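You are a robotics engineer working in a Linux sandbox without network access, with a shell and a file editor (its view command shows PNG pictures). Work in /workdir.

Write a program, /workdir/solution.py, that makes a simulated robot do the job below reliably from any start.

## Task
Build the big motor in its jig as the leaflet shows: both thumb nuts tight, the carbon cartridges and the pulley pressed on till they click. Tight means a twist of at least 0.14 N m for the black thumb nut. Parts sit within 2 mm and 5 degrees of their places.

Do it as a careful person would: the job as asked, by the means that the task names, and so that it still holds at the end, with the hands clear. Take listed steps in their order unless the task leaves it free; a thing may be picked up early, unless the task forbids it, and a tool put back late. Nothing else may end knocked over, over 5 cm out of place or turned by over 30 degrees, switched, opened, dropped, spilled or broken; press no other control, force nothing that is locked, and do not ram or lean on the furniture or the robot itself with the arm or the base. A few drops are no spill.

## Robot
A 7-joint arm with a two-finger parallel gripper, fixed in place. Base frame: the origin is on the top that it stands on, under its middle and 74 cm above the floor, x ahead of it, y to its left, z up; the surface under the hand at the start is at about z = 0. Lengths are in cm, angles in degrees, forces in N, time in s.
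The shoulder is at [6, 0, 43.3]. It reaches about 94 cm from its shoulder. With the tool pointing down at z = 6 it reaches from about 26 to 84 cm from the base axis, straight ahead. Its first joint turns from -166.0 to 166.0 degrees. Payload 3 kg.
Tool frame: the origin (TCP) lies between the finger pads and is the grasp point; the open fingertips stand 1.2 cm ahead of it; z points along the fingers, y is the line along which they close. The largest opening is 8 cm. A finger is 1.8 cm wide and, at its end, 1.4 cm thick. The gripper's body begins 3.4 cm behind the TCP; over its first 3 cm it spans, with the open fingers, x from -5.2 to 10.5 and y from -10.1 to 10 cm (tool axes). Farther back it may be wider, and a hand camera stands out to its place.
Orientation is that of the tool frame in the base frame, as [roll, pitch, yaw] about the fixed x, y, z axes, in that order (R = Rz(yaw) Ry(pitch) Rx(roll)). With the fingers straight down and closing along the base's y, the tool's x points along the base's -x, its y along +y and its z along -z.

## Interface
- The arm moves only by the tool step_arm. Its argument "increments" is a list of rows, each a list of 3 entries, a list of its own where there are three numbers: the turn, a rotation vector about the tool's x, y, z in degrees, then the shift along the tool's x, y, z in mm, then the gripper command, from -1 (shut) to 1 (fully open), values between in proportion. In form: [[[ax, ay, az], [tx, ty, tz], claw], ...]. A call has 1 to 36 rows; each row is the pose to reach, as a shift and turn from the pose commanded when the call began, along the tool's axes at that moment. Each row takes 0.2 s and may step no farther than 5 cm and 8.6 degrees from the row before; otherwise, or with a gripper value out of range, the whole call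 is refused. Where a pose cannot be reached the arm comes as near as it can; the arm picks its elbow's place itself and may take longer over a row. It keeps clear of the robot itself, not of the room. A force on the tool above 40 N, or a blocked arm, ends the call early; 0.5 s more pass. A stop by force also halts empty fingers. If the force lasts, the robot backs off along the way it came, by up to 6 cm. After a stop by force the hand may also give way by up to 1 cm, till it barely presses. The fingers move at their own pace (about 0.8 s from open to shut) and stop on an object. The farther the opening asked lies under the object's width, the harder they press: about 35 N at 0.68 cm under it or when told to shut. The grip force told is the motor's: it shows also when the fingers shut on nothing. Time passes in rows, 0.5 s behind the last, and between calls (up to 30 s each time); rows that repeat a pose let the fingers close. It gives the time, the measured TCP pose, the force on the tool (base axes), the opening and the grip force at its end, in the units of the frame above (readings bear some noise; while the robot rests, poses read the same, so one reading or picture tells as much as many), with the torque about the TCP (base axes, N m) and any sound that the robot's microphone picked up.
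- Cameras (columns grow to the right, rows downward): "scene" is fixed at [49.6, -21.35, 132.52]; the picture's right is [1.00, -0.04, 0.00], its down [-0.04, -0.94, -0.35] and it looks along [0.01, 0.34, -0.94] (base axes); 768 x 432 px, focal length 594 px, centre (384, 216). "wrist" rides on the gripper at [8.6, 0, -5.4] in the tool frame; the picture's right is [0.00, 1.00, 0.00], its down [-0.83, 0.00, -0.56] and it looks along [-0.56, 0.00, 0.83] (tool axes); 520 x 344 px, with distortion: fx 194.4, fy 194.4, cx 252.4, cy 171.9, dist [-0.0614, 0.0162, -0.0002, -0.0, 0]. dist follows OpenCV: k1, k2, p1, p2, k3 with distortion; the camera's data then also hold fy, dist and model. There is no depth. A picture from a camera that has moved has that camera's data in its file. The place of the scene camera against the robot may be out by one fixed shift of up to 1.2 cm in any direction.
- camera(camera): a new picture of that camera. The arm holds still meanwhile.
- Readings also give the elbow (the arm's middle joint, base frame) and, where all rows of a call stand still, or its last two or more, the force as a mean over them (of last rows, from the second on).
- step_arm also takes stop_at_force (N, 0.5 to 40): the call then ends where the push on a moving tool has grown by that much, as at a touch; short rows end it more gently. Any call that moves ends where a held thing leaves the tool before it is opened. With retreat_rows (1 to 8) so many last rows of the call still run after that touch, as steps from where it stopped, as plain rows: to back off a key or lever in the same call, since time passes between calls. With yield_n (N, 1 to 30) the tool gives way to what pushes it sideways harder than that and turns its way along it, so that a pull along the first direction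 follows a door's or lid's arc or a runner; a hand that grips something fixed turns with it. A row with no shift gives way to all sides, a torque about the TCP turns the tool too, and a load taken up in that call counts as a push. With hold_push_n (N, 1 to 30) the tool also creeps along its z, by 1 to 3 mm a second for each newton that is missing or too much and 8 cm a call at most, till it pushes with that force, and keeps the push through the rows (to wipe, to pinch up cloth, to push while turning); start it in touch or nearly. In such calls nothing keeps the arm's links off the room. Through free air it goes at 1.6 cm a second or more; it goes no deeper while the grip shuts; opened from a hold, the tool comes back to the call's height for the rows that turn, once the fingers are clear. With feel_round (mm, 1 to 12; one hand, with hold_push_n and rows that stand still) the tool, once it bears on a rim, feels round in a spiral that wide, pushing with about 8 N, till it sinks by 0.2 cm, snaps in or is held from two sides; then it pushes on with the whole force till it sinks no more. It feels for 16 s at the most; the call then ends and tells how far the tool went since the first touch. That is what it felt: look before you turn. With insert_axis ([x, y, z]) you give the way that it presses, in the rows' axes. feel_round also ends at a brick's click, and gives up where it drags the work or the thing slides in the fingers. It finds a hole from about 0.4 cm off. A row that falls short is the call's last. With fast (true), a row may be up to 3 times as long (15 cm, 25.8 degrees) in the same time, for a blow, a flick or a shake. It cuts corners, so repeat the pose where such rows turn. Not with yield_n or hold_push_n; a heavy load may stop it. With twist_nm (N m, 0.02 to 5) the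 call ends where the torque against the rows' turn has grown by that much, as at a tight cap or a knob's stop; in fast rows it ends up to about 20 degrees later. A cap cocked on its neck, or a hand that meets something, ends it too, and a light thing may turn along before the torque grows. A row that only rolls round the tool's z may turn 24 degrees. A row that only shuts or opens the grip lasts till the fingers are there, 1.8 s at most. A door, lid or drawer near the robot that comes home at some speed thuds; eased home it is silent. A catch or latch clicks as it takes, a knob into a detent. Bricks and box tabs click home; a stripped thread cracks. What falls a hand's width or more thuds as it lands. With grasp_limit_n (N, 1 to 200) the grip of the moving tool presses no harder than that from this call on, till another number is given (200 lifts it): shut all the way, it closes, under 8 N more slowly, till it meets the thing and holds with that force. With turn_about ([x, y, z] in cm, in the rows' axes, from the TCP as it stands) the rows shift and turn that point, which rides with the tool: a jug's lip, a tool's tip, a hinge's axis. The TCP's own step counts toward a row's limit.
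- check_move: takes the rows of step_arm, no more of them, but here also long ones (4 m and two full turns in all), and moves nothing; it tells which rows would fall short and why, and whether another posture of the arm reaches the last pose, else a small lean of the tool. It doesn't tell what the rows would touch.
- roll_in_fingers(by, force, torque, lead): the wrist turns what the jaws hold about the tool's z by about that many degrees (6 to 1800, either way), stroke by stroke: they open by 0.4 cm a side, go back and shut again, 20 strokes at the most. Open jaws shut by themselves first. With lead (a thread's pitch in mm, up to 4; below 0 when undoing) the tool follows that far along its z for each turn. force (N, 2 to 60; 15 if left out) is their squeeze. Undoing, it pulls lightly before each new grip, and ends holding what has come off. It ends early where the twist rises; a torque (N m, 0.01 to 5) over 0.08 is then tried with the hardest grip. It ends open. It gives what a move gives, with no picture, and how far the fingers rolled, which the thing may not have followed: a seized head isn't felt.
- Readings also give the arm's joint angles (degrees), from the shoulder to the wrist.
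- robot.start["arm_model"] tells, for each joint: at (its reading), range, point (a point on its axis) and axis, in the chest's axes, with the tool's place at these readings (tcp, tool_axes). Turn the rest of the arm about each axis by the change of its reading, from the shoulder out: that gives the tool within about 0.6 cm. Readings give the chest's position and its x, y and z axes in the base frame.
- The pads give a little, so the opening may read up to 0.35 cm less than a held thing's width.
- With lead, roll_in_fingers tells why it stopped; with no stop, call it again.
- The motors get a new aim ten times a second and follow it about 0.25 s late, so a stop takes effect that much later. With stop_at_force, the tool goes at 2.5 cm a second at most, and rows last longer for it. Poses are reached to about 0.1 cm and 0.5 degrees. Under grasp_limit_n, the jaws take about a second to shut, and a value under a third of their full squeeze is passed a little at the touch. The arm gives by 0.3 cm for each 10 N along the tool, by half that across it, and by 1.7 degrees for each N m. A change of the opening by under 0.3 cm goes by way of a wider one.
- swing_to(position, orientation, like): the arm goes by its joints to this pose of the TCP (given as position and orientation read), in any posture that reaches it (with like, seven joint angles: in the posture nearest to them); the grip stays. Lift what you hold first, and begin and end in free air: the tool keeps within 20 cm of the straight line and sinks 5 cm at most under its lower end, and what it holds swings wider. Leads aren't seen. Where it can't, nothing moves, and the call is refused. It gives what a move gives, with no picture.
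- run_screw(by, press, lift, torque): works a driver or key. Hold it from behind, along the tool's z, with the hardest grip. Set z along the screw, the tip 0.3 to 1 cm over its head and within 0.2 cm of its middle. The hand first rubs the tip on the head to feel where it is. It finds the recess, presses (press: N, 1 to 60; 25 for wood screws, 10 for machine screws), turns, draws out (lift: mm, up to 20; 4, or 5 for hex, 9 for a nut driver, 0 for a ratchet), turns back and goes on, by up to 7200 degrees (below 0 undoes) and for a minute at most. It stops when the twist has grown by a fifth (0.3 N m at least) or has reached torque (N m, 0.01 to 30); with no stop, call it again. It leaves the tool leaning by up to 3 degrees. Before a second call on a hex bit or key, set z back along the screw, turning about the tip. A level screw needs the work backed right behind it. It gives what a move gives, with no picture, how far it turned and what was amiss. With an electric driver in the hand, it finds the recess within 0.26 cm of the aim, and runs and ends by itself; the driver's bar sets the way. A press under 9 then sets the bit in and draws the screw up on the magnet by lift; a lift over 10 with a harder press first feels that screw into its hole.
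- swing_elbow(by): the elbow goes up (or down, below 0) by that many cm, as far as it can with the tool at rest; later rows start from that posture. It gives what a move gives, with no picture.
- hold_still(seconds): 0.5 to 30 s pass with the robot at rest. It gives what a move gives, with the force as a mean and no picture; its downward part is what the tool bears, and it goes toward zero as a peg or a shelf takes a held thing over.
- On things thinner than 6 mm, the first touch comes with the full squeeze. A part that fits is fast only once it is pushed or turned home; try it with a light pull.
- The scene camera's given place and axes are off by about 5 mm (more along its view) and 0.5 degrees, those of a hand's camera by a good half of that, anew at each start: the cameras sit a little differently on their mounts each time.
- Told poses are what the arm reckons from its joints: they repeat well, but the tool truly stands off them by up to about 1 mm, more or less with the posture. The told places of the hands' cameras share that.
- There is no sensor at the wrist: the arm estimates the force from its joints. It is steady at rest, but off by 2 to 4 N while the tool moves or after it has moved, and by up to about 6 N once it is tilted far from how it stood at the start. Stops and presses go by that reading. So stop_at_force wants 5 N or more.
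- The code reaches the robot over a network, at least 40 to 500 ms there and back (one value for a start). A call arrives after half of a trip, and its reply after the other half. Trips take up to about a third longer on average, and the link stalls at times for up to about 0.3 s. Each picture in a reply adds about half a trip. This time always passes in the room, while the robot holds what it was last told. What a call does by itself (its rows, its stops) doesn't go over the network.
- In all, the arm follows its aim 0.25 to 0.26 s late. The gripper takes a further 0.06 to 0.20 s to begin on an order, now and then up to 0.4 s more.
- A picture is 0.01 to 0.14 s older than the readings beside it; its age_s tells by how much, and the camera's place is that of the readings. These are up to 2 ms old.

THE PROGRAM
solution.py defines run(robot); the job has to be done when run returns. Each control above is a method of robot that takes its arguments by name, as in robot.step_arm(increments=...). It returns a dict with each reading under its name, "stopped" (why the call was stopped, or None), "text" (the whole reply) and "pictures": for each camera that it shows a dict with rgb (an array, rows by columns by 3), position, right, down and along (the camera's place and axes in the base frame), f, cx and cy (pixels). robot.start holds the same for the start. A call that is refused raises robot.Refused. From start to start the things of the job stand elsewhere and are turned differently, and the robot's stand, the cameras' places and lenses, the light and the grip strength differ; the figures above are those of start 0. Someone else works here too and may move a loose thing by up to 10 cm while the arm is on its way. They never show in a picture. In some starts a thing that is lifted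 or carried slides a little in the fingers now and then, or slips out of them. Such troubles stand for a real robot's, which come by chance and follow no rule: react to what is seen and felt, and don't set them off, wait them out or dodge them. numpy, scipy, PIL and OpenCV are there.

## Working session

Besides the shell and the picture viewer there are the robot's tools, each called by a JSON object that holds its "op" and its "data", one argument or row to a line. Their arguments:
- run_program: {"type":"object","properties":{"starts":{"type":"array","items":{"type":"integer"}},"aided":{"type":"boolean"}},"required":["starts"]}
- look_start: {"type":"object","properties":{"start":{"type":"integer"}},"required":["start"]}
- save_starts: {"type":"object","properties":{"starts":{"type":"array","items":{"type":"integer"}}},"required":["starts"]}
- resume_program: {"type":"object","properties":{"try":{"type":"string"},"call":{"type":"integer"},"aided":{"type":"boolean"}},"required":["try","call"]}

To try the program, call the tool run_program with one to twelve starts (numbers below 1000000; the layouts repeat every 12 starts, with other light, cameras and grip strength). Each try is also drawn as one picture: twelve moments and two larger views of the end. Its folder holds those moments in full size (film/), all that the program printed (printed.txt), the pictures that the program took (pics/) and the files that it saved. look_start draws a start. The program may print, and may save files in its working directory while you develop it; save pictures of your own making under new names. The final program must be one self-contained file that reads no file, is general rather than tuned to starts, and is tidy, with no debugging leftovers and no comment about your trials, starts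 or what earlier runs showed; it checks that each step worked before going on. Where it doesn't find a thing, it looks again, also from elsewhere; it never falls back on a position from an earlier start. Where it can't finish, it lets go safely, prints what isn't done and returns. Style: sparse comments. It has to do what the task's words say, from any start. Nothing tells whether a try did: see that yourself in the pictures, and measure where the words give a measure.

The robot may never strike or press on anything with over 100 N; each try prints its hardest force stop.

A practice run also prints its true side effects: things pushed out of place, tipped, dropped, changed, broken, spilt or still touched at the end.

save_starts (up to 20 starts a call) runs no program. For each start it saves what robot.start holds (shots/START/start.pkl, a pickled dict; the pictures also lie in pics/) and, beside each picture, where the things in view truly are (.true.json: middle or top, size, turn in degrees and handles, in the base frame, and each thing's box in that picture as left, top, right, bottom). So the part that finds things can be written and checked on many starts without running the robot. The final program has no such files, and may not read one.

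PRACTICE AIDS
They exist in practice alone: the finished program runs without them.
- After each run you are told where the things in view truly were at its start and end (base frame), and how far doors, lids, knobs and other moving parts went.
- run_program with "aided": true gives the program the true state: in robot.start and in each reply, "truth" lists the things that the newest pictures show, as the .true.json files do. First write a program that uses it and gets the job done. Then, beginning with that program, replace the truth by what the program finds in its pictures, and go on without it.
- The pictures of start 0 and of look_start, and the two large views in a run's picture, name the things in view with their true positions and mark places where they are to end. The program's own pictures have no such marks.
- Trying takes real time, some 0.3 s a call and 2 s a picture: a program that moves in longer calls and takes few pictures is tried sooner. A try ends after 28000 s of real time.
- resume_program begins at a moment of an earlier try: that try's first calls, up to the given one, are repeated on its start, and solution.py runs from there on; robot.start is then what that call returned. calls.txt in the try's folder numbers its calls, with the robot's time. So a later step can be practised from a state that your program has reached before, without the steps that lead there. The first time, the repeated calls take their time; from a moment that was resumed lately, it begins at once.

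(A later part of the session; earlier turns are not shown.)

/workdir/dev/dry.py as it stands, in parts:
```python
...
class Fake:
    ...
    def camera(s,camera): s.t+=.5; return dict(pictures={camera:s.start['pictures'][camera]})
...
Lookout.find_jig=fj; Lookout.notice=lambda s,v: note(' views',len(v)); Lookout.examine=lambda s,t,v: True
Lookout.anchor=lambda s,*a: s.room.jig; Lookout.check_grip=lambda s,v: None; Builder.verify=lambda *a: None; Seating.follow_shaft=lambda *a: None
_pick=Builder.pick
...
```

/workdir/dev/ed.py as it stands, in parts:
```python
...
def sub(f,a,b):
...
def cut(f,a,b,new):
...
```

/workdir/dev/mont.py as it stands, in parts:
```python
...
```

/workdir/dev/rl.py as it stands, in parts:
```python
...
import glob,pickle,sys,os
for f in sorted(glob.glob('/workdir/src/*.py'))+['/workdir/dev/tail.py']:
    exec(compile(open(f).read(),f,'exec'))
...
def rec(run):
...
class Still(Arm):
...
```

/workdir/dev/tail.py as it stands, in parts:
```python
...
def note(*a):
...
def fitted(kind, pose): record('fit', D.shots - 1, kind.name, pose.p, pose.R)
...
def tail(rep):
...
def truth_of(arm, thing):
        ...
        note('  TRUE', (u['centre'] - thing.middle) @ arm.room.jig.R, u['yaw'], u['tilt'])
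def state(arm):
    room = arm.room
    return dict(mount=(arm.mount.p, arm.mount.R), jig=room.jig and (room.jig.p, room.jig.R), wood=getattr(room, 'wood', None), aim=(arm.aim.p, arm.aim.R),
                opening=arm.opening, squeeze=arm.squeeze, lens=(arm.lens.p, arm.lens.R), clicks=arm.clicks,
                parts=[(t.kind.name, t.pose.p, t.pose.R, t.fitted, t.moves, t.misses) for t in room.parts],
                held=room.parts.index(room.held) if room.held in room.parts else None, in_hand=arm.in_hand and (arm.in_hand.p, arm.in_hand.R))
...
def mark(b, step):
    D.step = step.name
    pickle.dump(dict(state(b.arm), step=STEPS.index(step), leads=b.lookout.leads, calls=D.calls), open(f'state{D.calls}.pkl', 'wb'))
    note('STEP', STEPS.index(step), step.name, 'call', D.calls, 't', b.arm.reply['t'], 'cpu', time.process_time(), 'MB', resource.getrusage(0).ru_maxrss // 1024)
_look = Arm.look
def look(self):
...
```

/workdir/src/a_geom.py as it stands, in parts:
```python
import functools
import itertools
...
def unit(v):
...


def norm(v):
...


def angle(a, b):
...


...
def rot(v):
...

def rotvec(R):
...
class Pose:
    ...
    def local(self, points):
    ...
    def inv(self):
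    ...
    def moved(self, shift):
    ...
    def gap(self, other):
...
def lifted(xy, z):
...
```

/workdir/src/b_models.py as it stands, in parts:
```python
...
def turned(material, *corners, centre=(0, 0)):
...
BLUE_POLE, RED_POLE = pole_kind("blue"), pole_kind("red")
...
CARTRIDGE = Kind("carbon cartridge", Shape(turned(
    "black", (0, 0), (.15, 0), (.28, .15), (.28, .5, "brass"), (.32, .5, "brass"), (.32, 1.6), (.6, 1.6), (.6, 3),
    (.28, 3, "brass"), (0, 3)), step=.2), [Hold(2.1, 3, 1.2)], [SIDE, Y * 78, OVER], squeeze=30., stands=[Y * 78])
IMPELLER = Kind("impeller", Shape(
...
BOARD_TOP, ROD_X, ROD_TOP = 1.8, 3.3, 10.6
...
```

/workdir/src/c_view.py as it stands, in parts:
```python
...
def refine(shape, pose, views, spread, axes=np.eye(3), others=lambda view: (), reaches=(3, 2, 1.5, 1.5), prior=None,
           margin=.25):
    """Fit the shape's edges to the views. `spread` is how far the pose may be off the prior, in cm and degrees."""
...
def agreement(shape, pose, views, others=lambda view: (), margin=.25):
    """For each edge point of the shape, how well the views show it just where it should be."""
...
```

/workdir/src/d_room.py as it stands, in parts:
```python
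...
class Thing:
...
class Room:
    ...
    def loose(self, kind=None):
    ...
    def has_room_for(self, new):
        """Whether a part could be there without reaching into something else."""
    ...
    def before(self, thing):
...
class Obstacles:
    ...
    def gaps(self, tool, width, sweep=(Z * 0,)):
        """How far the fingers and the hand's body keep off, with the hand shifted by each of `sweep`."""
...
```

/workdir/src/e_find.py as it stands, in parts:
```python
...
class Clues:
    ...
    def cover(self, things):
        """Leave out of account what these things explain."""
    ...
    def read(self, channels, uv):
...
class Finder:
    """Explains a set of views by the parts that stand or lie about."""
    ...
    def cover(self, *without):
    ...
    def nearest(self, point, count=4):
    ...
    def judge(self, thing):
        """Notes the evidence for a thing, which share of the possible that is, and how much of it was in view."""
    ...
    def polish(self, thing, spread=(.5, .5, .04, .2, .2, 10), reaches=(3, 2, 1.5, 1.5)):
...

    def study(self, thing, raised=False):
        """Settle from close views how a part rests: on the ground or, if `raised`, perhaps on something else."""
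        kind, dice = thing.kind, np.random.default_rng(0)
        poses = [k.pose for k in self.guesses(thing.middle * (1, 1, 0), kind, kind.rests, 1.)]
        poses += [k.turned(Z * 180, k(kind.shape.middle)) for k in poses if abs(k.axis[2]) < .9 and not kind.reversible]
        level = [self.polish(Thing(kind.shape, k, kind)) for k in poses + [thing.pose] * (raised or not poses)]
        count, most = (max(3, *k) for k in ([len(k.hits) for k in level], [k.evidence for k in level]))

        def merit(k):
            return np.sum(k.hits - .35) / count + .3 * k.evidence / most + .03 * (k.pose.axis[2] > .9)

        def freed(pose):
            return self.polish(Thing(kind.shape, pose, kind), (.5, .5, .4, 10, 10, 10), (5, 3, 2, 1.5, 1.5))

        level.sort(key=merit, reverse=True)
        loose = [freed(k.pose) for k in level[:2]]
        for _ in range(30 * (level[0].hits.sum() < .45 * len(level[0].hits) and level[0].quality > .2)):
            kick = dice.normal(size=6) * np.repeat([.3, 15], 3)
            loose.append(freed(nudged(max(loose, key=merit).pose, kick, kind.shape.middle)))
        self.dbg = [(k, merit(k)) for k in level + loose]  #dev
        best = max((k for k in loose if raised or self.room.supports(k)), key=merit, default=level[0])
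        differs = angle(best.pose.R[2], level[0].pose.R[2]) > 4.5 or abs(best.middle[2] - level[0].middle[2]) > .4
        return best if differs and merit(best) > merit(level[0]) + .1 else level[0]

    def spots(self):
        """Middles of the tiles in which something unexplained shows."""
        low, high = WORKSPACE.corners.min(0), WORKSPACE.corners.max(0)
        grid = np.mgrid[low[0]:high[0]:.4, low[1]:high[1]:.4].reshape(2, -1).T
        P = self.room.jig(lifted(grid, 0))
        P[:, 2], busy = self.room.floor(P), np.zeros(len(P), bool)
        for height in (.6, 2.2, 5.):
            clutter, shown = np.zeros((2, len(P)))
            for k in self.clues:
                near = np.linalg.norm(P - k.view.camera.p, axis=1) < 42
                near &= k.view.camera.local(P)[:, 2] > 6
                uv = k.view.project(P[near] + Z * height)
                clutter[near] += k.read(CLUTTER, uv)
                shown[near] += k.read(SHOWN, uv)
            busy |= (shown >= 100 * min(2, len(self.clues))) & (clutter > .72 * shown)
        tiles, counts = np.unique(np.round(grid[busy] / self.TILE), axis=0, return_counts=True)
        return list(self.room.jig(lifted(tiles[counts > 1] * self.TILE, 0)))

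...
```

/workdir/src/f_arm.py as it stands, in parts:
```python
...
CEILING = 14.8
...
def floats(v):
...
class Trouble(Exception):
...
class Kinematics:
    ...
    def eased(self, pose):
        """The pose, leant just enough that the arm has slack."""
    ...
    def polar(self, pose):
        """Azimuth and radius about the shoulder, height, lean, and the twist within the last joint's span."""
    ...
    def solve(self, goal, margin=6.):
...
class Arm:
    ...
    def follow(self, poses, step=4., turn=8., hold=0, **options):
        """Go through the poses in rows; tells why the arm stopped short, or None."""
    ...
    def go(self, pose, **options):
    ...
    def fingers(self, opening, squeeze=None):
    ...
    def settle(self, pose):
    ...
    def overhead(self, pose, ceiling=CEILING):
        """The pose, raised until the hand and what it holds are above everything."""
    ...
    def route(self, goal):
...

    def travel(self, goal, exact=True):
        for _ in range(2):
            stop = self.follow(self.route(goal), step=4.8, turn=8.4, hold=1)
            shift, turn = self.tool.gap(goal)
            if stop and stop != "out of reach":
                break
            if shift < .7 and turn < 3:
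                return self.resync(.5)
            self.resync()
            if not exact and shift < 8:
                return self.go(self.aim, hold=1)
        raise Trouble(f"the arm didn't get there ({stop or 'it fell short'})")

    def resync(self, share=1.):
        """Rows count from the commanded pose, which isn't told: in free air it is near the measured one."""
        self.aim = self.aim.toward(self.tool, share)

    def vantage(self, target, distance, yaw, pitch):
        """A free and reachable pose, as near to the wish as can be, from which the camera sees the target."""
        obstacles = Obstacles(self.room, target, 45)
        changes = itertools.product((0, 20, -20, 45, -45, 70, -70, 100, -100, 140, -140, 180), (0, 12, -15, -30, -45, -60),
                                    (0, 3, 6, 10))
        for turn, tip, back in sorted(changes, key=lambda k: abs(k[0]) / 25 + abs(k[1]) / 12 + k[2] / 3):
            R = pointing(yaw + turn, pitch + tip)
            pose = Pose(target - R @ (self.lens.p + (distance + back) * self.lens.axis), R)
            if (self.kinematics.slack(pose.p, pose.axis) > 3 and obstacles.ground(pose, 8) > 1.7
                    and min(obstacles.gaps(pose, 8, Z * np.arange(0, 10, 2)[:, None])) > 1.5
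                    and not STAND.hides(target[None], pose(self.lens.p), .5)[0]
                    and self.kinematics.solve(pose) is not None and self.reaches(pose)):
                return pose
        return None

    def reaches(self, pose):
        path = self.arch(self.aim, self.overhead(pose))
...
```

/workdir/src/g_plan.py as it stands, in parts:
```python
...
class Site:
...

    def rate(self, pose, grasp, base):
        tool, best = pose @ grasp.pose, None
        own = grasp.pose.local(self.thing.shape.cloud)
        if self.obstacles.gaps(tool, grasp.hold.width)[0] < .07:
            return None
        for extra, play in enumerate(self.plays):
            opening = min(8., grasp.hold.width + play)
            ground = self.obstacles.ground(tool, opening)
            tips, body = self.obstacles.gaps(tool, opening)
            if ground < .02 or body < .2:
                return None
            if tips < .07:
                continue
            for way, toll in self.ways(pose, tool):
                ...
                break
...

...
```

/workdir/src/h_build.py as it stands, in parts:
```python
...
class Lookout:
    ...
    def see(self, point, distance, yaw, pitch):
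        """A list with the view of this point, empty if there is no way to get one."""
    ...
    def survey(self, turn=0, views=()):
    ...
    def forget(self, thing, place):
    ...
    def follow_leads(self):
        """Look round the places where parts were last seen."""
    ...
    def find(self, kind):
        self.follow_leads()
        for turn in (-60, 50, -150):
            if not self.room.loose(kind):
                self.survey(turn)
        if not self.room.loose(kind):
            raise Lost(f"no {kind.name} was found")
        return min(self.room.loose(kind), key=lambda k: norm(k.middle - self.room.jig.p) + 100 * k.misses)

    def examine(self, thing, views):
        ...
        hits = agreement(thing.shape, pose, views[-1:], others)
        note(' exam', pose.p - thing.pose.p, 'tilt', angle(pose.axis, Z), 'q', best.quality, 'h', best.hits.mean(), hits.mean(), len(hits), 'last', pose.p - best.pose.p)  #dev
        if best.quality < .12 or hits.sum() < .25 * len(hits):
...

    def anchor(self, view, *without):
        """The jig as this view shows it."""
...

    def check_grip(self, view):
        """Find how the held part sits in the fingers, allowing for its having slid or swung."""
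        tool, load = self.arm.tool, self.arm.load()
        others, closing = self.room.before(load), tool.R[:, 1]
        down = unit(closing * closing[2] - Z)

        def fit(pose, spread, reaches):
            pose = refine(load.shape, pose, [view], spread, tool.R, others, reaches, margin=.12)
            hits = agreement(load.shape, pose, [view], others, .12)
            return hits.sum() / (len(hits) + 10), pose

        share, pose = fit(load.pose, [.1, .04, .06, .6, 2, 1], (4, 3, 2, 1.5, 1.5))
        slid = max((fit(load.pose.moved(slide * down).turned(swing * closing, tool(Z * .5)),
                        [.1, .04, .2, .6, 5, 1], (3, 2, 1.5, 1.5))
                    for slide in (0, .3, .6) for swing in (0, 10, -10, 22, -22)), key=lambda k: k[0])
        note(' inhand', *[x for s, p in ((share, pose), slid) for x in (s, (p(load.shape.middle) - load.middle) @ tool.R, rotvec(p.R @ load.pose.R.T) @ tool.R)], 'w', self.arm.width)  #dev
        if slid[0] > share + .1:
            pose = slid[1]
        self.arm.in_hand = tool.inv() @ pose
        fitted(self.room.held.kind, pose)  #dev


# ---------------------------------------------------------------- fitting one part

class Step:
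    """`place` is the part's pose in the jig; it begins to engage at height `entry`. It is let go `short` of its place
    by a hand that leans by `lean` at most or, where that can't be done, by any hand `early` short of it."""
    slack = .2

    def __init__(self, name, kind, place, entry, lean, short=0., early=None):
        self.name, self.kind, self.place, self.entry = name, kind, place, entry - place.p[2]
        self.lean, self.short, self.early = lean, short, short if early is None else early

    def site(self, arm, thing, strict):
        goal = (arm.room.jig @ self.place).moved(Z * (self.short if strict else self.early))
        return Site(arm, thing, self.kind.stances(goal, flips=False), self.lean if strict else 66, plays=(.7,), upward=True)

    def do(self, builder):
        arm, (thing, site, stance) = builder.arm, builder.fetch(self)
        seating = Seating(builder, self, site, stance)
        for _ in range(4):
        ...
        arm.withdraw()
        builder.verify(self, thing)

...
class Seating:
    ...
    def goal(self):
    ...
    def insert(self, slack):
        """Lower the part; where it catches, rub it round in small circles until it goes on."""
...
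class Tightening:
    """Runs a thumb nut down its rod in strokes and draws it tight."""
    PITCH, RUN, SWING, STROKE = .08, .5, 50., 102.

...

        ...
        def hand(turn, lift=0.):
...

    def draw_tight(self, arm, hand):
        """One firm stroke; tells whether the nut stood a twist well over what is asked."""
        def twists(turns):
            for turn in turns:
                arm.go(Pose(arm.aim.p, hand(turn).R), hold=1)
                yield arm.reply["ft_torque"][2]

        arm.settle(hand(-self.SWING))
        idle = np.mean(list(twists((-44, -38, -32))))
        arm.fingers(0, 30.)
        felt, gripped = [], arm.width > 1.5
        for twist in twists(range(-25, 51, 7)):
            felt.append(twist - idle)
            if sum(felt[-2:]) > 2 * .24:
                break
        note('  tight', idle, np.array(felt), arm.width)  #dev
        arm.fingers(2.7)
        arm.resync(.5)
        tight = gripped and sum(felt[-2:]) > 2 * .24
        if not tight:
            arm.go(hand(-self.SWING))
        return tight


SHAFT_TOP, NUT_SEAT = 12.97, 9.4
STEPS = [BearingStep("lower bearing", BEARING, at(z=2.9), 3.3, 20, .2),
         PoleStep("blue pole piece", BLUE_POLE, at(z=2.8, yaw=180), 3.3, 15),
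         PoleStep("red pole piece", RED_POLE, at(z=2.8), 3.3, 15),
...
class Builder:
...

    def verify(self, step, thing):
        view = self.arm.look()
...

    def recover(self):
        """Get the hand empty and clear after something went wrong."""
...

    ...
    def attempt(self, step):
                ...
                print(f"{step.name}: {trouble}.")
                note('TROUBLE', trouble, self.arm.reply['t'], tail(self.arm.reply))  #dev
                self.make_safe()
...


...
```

```bash
cd /workdir; PYTHONPATH=dev python3 - <<'E'
from ed import *
f='src/h_build.py'
cut(f,'    def check_grip(self, view):','\n\n# ---------------------------------------------------------------- fitting one part','''    def check_grip(self, view):
        """Find how the held part sits in the fingers, allowing for its having slid or swung."""
        tool, load = self.arm.tool, self.arm.load()
        others, (across, closing, _) = self.room.before(load), tool.R.T
        down = unit(closing * closing[2] - Z)

        def fit(pose, spread, prior=None):
            pose = refine(load.shape, pose, [view], spread, tool.R, others, (3, 2, 1.5, 1.5), prior, .12)
            hits = agreement(load.shape, pose, [view], others, .12)
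            return hits.sum() / (len(hits) + 10) - .2 * norm(pose(load.shape.middle) - load.middle), pose

        nudges = (Z * 0, .13 * across, -.13 * across, .1 * closing, -.1 * closing)
        share, pose = max((fit(load.pose.moved(k), [.1, .07, .05, .8, 1.5, 2.5], load.pose) for k in nudges),
                          key=lambda k: k[0])
        slid = max((fit(pose.moved(slide * down).turned(swing * closing, tool(Z * .5)), [.1, .04, .15, .6, 4, 1])
                    for slide in (0, .3, .6) for swing in (0, 10, -10, 22, -22)), key=lambda k: k[0])
        note(' inhand', *[x for s, p in ((share, pose), slid) for x in (s, (p(load.shape.middle) - load.middle) @ tool.R, rotvec(p.R @ load.pose.R.T) @ tool.R)], 'w', self.arm.width)  #dev
        if share < .5 and slid[0] > share + .12:
            pose = slid[1]
        self.arm.in_hand = tool.inv() @ pose
        fitted(self.room.held.kind, pose)  #dev

    def shows_in_place(self, thing, view):
        """Whether the view shows a part at its place in the motor; None if it shows too little of it."""
        place, others = self.anchor(view, thing) @ self.room.jig.inv() @ thing.pose, self.room.before(thing)
        poses = [refine(thing.shape, place.moved(Z * k), [view], [.07, .07, .15, 1, 1, 2], others=others) for k in (0, .4, .8)]
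        hits = [agreement(thing.shape, k, [view], others) for k in poses]
        shares = [k.sum() / (len(k) + 5) for k in hits]
        note(' verify', len(hits[0]), *[x for p, s in zip(poses, shares) for x in (p.p - place.p, s)], 'q', quality_of(self.room, thing, view))  #dev
        fitted(thing.kind, poses[np.argmax(shares)]); truth_of(self.arm, thing)  #dev
        if len(hits[0]) < 25:
            return None
        return shares[0] > max(.35, max(shares) - .08) and poses[0].p[2] < place.p[2] + .22

    def confirm(self, thing):
        """Make sure that a part has stayed in its place, else find out where it is."""
        views, azimuth = [self.arm.look()], self.arm.kinematics.polar(thing.pose)[0]
        if self.shows_in_place(thing, views[0]):
            return
        for yaw in (110, -40, 35):
            views += self.see(thing.middle, 14, azimuth + yaw, 15)
            if self.shows_in_place(thing, views[-1]):
                return
        thing.fitted = False
        self.forget(thing, thing.middle)
        self.hunt(thing.kind, thing.middle, views)
        raise Trouble(f"the {thing.kind.name} isn't in its place")

    def hunt(self, kind, spot, views):
        """Look for a part that may be caught in any way near this spot."""
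        thing = Finder(self.room, views).hunt(kind, spot)
        note(' hunt', *([thing.middle, angle(thing.pose.axis, Z), thing.quality, thing.hits.mean()] if thing else []))  #dev
        if thing:
            self.room.parts.append(thing)
''')
cut(f,'    def verify(self, step, thing):','    def recover(self):','')
sub(f,'builder.verify(self, thing)','builder.lookout.confirm(thing)')
sub(f,'''        self.follow_leads()
        for turn in (-60, 50, -150):
            if not self.room.loose(kind):
                self.survey(turn)
''','''        self.follow_leads()
        for turn in (-60, 50, -150):
            if not self.room.loose(kind):
                self.survey(turn)
            if not self.room.loose(kind):
                spot, azimuth = self.room.jig(Z * 6), self.arm.kinematics.polar(self.room.jig)[0]
                self.hunt(kind, spot, [k for yaw in (150, 70, -10) for k in self.see(spot, 17, azimuth + turn / 3 + yaw, 10)])
''')
cut(f,'    def draw_tight(self, arm, hand):','\n\nSHAFT_TOP','''    def draw_tight(self, arm, hand):
        """One firm stroke. The nut is tight if it stands, prises the pads apart with its corners and resists the twist."""
        def twist(turn):
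            arm.go(Pose(arm.aim.p, hand(turn).R), hold=1)
            return arm.reply["ft_torque"][2]

        arm.settle(hand(-self.SWING))
        idle = np.mean([twist(k) for k in (-46, -42, -38, -34)])
        arm.fingers(0, 33.)
        widths, twists, tight = [arm.width], [], False
        for turn in range(-28, 57, 6) if arm.width > 1.5 else ():
            twists.append(twist(turn) - idle)
            widths.append(arm.width)
            tight = arm.width > min(widths) + .04 and np.mean(twists[-3:]) > self.TWIST
            if tight:
                break
        note('  tight', tight, idle, np.array(twists), np.array(widths))  #dev
        arm.fingers(2.7)
        arm.resync(.5)
        if not tight:
            arm.go(hand(-self.SWING))
        return tight
''')
sub(f,'PITCH, RUN, SWING, STROKE = .08, .5, 50., 102.','PITCH, RUN, SWING, STROKE, TWIST = .08, .5, 50., 102., .2')
sub(f,"note('TROUBLE', trouble, self.arm.reply['t'], tail(self.arm.reply))","note('TROUBLE', trouble, self.arm.reply['t'], tail(self.arm.reply), self.arm.reply['joint angles'])")
sub(f,"'h', best.hits.mean(), hits.mean(), len(hits),","'h', best.hits.sum() / (len(best.hits) + 1e-9), hits.sum() / (len(hits) + 1e-9), len(hits),")

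f='src/e_find.py'
sub(f,'''    def spots(self):''','''    def hunt(self, kind, spot):
        """The part that best explains the views near this spot, at any height and turned in any way, or None."""
        clues, shape, found = self.nearest(spot), kind.shape, []
        shifts = lifted(np.mgrid[-4:4.1:.4, -4:4.1:.4].reshape(2, -1).T, 0)
        spins = range(0, 360 // kind.turns, 45) if kind.turns else [0]
        turns = [rot(Z * yaw) @ rot(Y * tilt) @ rot(Z * (spin - yaw)) for tilt in range(0, 91 if kind.reversible else 181, 30)
                 for yaw in np.arange(0, 360, 30 / max(np.sin(np.radians(tilt)), .05)) for spin in spins]
        top = max(k.pose(k.shape.hull)[:, 2].max() for k in self.room.things()) + 1
        for height, R in itertools.product(np.arange(BOARD_TOP + .5, top, .8) if clues else [], turns):
            pose = Pose((*spot[:2], height) - R @ shape.middle, R)
            evidence = sum(k.slide(kind, [pose], shifts) for k in clues)
            found.append((evidence.max(), pose.moved(shifts[evidence.argmax()])))
        things = [self.freed(kind, pose) for _, pose in sorted(found, key=lambda k: -k[0])[:25]]
        things = [k for k in things if k.hits.sum() > .4 * len(k.hits) + 5 and k.quality > .25 and self.room.has_room_for(k)]
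        return max(things, key=lambda k: k.evidence * k.hits.mean(), default=None)

    def spots(self):''')
sub(f,'''        def freed(pose):
            return self.polish(Thing(kind.shape, pose, kind), (.5, .5, .4, 10, 10, 10), (5, 3, 2, 1.5, 1.5))

''','')
sub(f,'[freed(k.pose) for','[self.freed(kind, k.pose) for')
sub(f,'loose.append(freed(nudged','loose.append(self.freed(kind, nudged')
sub(f,'''    def study(self''','''    def freed(self, kind, pose):
        return self.polish(Thing(kind.shape, pose, kind), (.5, .5, .4, 10, 10, 10), (5, 3, 2, 1.5, 1.5))

    def study(self''')
sub(f,"        self.dbg = [(k, merit(k)) for k in level + loose]  #dev\n","")

sub('src/b_models.py','(.32, 1.6), (.6, 1.6), (.6, 3),\n    (.28, 3, "brass")','(.32, 1.6), (.58, 1.6), (.58, 2.75),\n    (.52, 3), (.28, 3, "brass")')

f='src/g_plan.py'
sub(f,'''    def rate(self, pose, grasp, base):
        tool, best = pose @ grasp.pose, None
        own = grasp.pose.local(self.thing.shape.cloud)
        if self.obstacles.gaps(tool, grasp.hold.width)[0] < .07:
            return None
''','''    def blindness(self, pose, tool):
        """A cost for things that would hide a small part from the camera."""
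        shape, cost = self.thing.shape, 0.
        cloud = self.obstacles.cloud - pose(shape.middle)
        for rise in (0, 3) if shape.radius < 2 else ():
            ray = unit(tool(self.arm.lens.p) + Z * rise - pose(shape.middle))
            ahead = cloud[cloud @ ray > 1.5]
            cost += 1.5 * (1 - np.linalg.norm(np.cross(ahead, ray), axis=1).min(initial=1.))
        return cost

    def rate(self, pose, grasp, base):
        tool, best = pose @ grasp.pose, None
        own = grasp.pose.local(self.thing.shape.cloud)
        if self.obstacles.gaps(tool, grasp.hold.width)[0] < .07:
            return None
        base += self.blindness(pose, tool)
''')

f='src/f_arm.py'
cut(f,'    def travel(self, goal, exact=True):','    def resync(','''    def travel(self, goal, exact=True):
        for again in range(3):
            if again == 2:
                self.unwind(goal)
            stop = self.follow(self.route(goal), step=4.8, turn=8.4, hold=1)
            shift, turn = self.tool.gap(goal)
            if stop and stop != "out of reach":
                break
            if shift < .7 and turn < 3:
                return self.resync(.5)
            note('  short', shift, turn, tail(self.reply), self.reply['joint angles'])  #dev
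            self.resync()
            if not exact and shift < 8:
                return self.go(self.aim, hold=1)
        raise Trouble(f"the arm didn't get there ({stop or 'it fell short'})")

    def unwind(self, goal):
        """High above everything, swing the joints into the posture that suits the goal."""
        for _ in range(12):
            self.resync()
            if self.overhead(self.aim, CEILING + 12).p[2] > self.aim.p[2] + 1:
                self.go(self.kinematics.eased(self.aim.moved(Z * 3)))
        above = self.overhead(goal, CEILING + 12)
        posture = self.kinematics.solve(above)
        if posture is None or self.overhead(self.tool, CEILING + 6).p[2] > self.tool.p[2]:
            return
        with contextlib.suppress(self.robot.Refused):
            angles = Rotation.from_matrix(above.R).as_euler("xyz", True)
            self.read(self.robot.swing_to(position=floats(above.p), orientation=floats(angles), like=floats(posture)))
            note('  swung', posture, self.reply['joint angles'], tail(self.reply))  #dev
            self.resync()

''')
sub('src/a_geom.py','import functools','import contextlib\nimport functools')
f='dev/tail.py'
sub(f,"def state(arm):","def quality_of(room, thing, view):\n    F = Finder(room, [view]); F.cover(thing); return F.judge(thing).quality\ndef state(arm):")
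sub(f,"'MB', resource.getrusage(0).ru_maxrss // 1024)\n_look","'MB', resource.getrusage(0).ru_maxrss // 1024, np.round(b.arm.reply['joint angles']).astype(int).tolist())\n_look")
sub('dev/dry.py',"Builder.verify=lambda *a: None;","Lookout.confirm=lambda *a: None;")
E
cat > /tmp/t.py <<'E'
import sys; sys.path.insert(0,'/workdir/dev')
from rl import *
for run,ids in (('022_start50',(18,24,30,36,45,50,56,64,69,83,84,89,95,100)),('022_start55',(18,24,33,69))):
    V=rec(run)
    for i in ids: a=Still(V[i]); print(i,a.room.held.kind.name[:9],end=''); Lookout(a).check_grip(V[i])
for run,ids in (('022_start50',(86,92)),('022_start55',(30,))):
    V=rec(run)
    for i in ids:
        a=Still(V[i]); t=min([k for k in a.room.parts if k.fitted and k.kind in (CARTRIDGE,BLUE_POLE) and (k.kind is CARTRIDGE)==(i>50)],key=lambda k:norm((k.middle-a.tool.p)[:2])); print(Lookout(a).shows_in_place(t,V[i]))
a=Still(V[30]); t=[k for k in a.room.parts if k.kind is BLUE_POLE][0]; a.room.parts.remove(t); t0=time.time(); Lookout(a).hunt(BLUE_POLE,t.middle,[V[30],V[31],V[32]]); print(time.time()-t0)
E
python3 /tmp/t.py | cut -c1-150
```

```text
18 ball bear inhand 0.64 [0.01 -0.01 0.01] [0.05 0.15 -0.00] 0.63 [0.01 -0.01 0.00] [0.08 0.20 -0.00] w 2.11
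24 blue pole inhand 0.71 [0.11 -0.05 -0.00] [0.26 0.67 -0.25] 0.73 [0.16 -0.05 -0.04] [0.24 0.60 -0.49] w 0.75
30 red pole  inhand 0.73 [-0.01 -0.03 0.00] [-0.07 0.45 3.33] 0.73 [-0.01 -0.04 0.00] [-0.11 0.65 3.57] w 0.75
36 armature inhand 0.79 [0.03 -0.02 -0.01] [0.07 0.23 -0.05] 0.79 [0.04 -0.03 -0.02] [0.01 0.23 -0.05] w 0.78
45 brass spa inhand 0.52 [-0.05 0.05 -0.01] [0.01 -0.25 0.00] 0.50 [-0.07 0.05 -0.00] [0.03 -0.76 0.00] w 1.23
50 motor hou inhand 0.73 [-0.04 0.00 0.07] [0.10 0.26 0.28] 0.73 [-0.05 0.00 0.08] [0.10 0.25 0.28] w 5.19
56 end plate inhand 0.72 [0.01 -0.02 0.02] [-0.22 -0.09 -0.08] 0.72 [0.01 -0.03 0.02] [-0.27 -0.09 -0.09] w 5.40
64 ball bear inhand 0.60 [-0.01 0.10 -0.01] [0.17 0.07 0.01] 0.60 [-0.01 0.11 -0.02] [0.23 0.10 0.01] w 2.15
69 thumb nut inhand 0.64 [0.01 -0.05 -0.01] [-0.05 -0.34 -0.01] 0.65 [0.03 -0.05 -0.02] [-0.05 -0.83 -0.01] w 1.90
83 carbon ca inhand 0.58 [0.10 0.14 0.02] [-0.25 0.35 0.00] 0.63 [0.14 0.15 0.01] [-0.36 0.92 0.01] w 1.09
84 carbon ca inhand 0.46 [0.03 0.07 0.01] [0.11 -0.28 -0.01] 0.48 [0.02 0.09 0.02] [0.17 -0.40 -0.01] w 1.09
89 carbon ca inhand 0.54 [-0.06 0.00 -0.02] [0.03 0.25 -0.00] 0.54 [-0.05 0.01 -0.05] [0.12 0.48 -0.00] w 1.09
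95 impeller inhand 0.48 [-0.13 0.01 -0.02] [0.24 0.13 -0.00] 0.48 [-0.17 0.01 -0.00] [0.25 0.08 -0.00] w 4.19
100 pulley inhand 0.50 [-0.05 0.07 -0.04] [0.14 -0.12 -0.00] 0.50 [-0.04 0.07 -0.05] [0.16 -0.14 -0.00] w 2.34
18 ball bear inhand 0.52 [-0.08 -0.07 -0.01] [-0.05 0.81 0.00] 0.51 [-0.08 -0.07 -0.00] [-0.07 0.99 0.01] w 2.14
24 blue pole inhand 0.76 [-0.12 -0.06 -0.04] [0.81 0.57 -2.48] 0.77 [-0.11 -0.06 -0.06] [0.98 0.36 -2.72] w 0.76
33 red pole  inhand 0.69 [-0.10 0.07 -0.04] [-0.55 0.29 -0.01] 0.71 [-0.09 0.08 -0.06] [-0.57 0.34 -0.25] w 0.69
69 armature inhand 0.59 [-0.04 -0.03 -0.02] [-0.15 -0.21 -0.17] 0.58 [-0.01 -0.03 -0.07] [-0.19 -0.42 -0.18] w 0.76
 verify 33 [0.05 -0.01 -0.03] 0.56 [0.02 0.00 0.40] 0.37 [0.01 0.00 0.81] 0.21 q -0.01
True
 verify 50 [0.04 -0.01 -0.01] 0.70 [0.04 -0.01 0.37] 0.43 [0.04 -0.00 0.81] 0.35 q 0.00
True
 verify 104 [0.00 0.00 -0.01] 0.14 [-0.01 -0.01 0.38] 0.14 [0.00 -0.00 0.79] 0.13 q 0.00
False
 hunt
4.253546237945557
```

```bash
cd /workdir; cat > /tmp/t.py <<'E'
import sys; sys.path.insert(0,'/workdir/dev')
from rl import *
for run in ('022_start50','022_start55'):
    V=rec(run); L=[v.tool.inv()@v.told for v in V.values()]; l0=Pose(*V[0].raw['state']['lens'])
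    P=np.array([k.p for k in L]); R=np.array([rotvec(k.R@l0.R.T) for k in L]); note(l0.p,P.mean(0),P.std(0),np.abs(P-P.mean(0)).max(0),R.mean(0),R.std(0))
    if run[-1]=='0':
        for i in (64,82,83,84,89,100): v=V[i]; note(i,P[i],R[i],(Pose(*v.raw['state']['in_hand']).p),v.raw['position'])
E
python3 /tmp/t.py; cat runs/022_start50/pics/$(ls runs/022_start50/pics | grep json | sed -n 30p) | tr -d ' \n' | cut -c1-500
```

```text
[8.72 -0.07 -5.40] [8.70 0.01 -5.41] [0.04 0.07 0.03] [0.17 0.14 0.09] [-0.01 -0.03 0.00] [0.04 0.03 0.03]
64 [8.70 0.11 -5.41] [-0.01 -0.02 0.03] [-0.01 0.01 1.53] [50.61 6.81 20.79]
82 [8.53 -0.07 -5.41] [-0.04 -0.03 0.03] [0.27 -0.01 1.56] [48.25 17.94 12.98]
83 [8.70 0.10 -5.43] [0.03 -0.02 0.04] [-0.03 -0.02 3.34] [50.71 8.82 22.65]
84 [8.70 0.08 -5.43] [-0.05 -0.01 -0.01] [0.03 0.00 3.36] [50.71 8.70 18.94]
89 [8.70 0.06 -5.44] [-0.02 -0.01 -0.01] [-0.00 0.04 3.26] [50.75 4.79 22.58]
100 [8.70 0.03 -5.46] [-0.05 -0.01 -0.02] [-0.02 -0.01 1.54] [46.50 7.94 20.79]
[8.55 -0.06 -5.40] [8.67 -0.05 -5.41] [0.04 0.05 0.02] [0.14 0.14 0.07] [-0.07 -0.05 -0.04] [0.05 0.07 0.03]
{"position":[43.66,10.12,21.21],"right":[-0.4129,0.9107,0.0072],"down":[0.7424,0.3321,0.5818],"along":[0.5275,0.2456,-0.8133],"f":194.4,"cx":252.4,"cy":171.9,"fy":194.4,"dist":[-0.0614,0.0162,-0.0002,-0.0,0],"model":"radial","age_s":0.023}
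```

```bash
cd /workdir; wc -l src/*.py dev/*.py | grep -v truth; ls runs | tail -5; cat dev/mk.sh dev/final.sh
```

```text
   303 src/a_geom.py
   180 src/b_models.py
   177 src/c_view.py
    91 src/d_room.py
   337 src/e_find.py
   312 src/f_arm.py
   217 src/g_plan.py
   620 src/h_build.py
    54 dev/base.py
    18 dev/d1.py
    16 dev/d2.py
    15 dev/d3.py
     8 dev/d4.py
     5 dev/d5.py
    25 dev/devhead.py
    25 dev/devhead_old.py
    53 dev/dry.py
    18 dev/e1.py
    20 dev/e2.py
    19 dev/e3.py
    41 dev/e4.py
    35 dev/e5.py
    28 dev/e6.py
   107 dev/e7.py
   173 dev/e8.py
     9 dev/ed.py
    26 dev/fake.py
    25 dev/lay.py
    51 dev/lib.py
    12 dev/lint.py
    35 dev/m1.py
    10 dev/m2.py
     7 dev/m3.py
    46 dev/m4.py
    15 dev/m5.py
    21 dev/mont.py
     2 dev/om.py
    15 dev/p1.py
    31 dev/p2.py
    11 dev/p3.py
    13 dev/p4.py
     9 dev/q1.py
     8 dev/q2.py
     5 dev/q3.py
    39 dev/q4.py
    42 dev/rl.py
     7 dev/s1.py
    15 dev/s2.py
    12 dev/s3.py
    10 dev/s4.py
    18 dev/slides.py
    85 dev/tail.py
    97 dev/toy.py
    12 dev/v1.py
    12 dev/v2.py
    12 dev/v3.py
    29 dev/v4.py
  3641 total
021_start50
021_start55
022_start50
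022_start55
toy2_0
#!/bin/bash
# dev build; optional argument: state file to resume from
cd /workdir; cat src/*.py dev/tail.py > solution.py
[ -n "$1" ] && sed -i "s#^RESUME = None#RESUME = '/workdir/$1'#" solution.py
python3 -m py_compile solution.py && python3 -m pyflakes solution.py 2>/dev/null | head; date
#!/bin/bash
cd /workdir; cat src/*.py | grep -v '#dev$' > solution.py; python3 -m py_compile solution.py && wc -l solution.py; date
```

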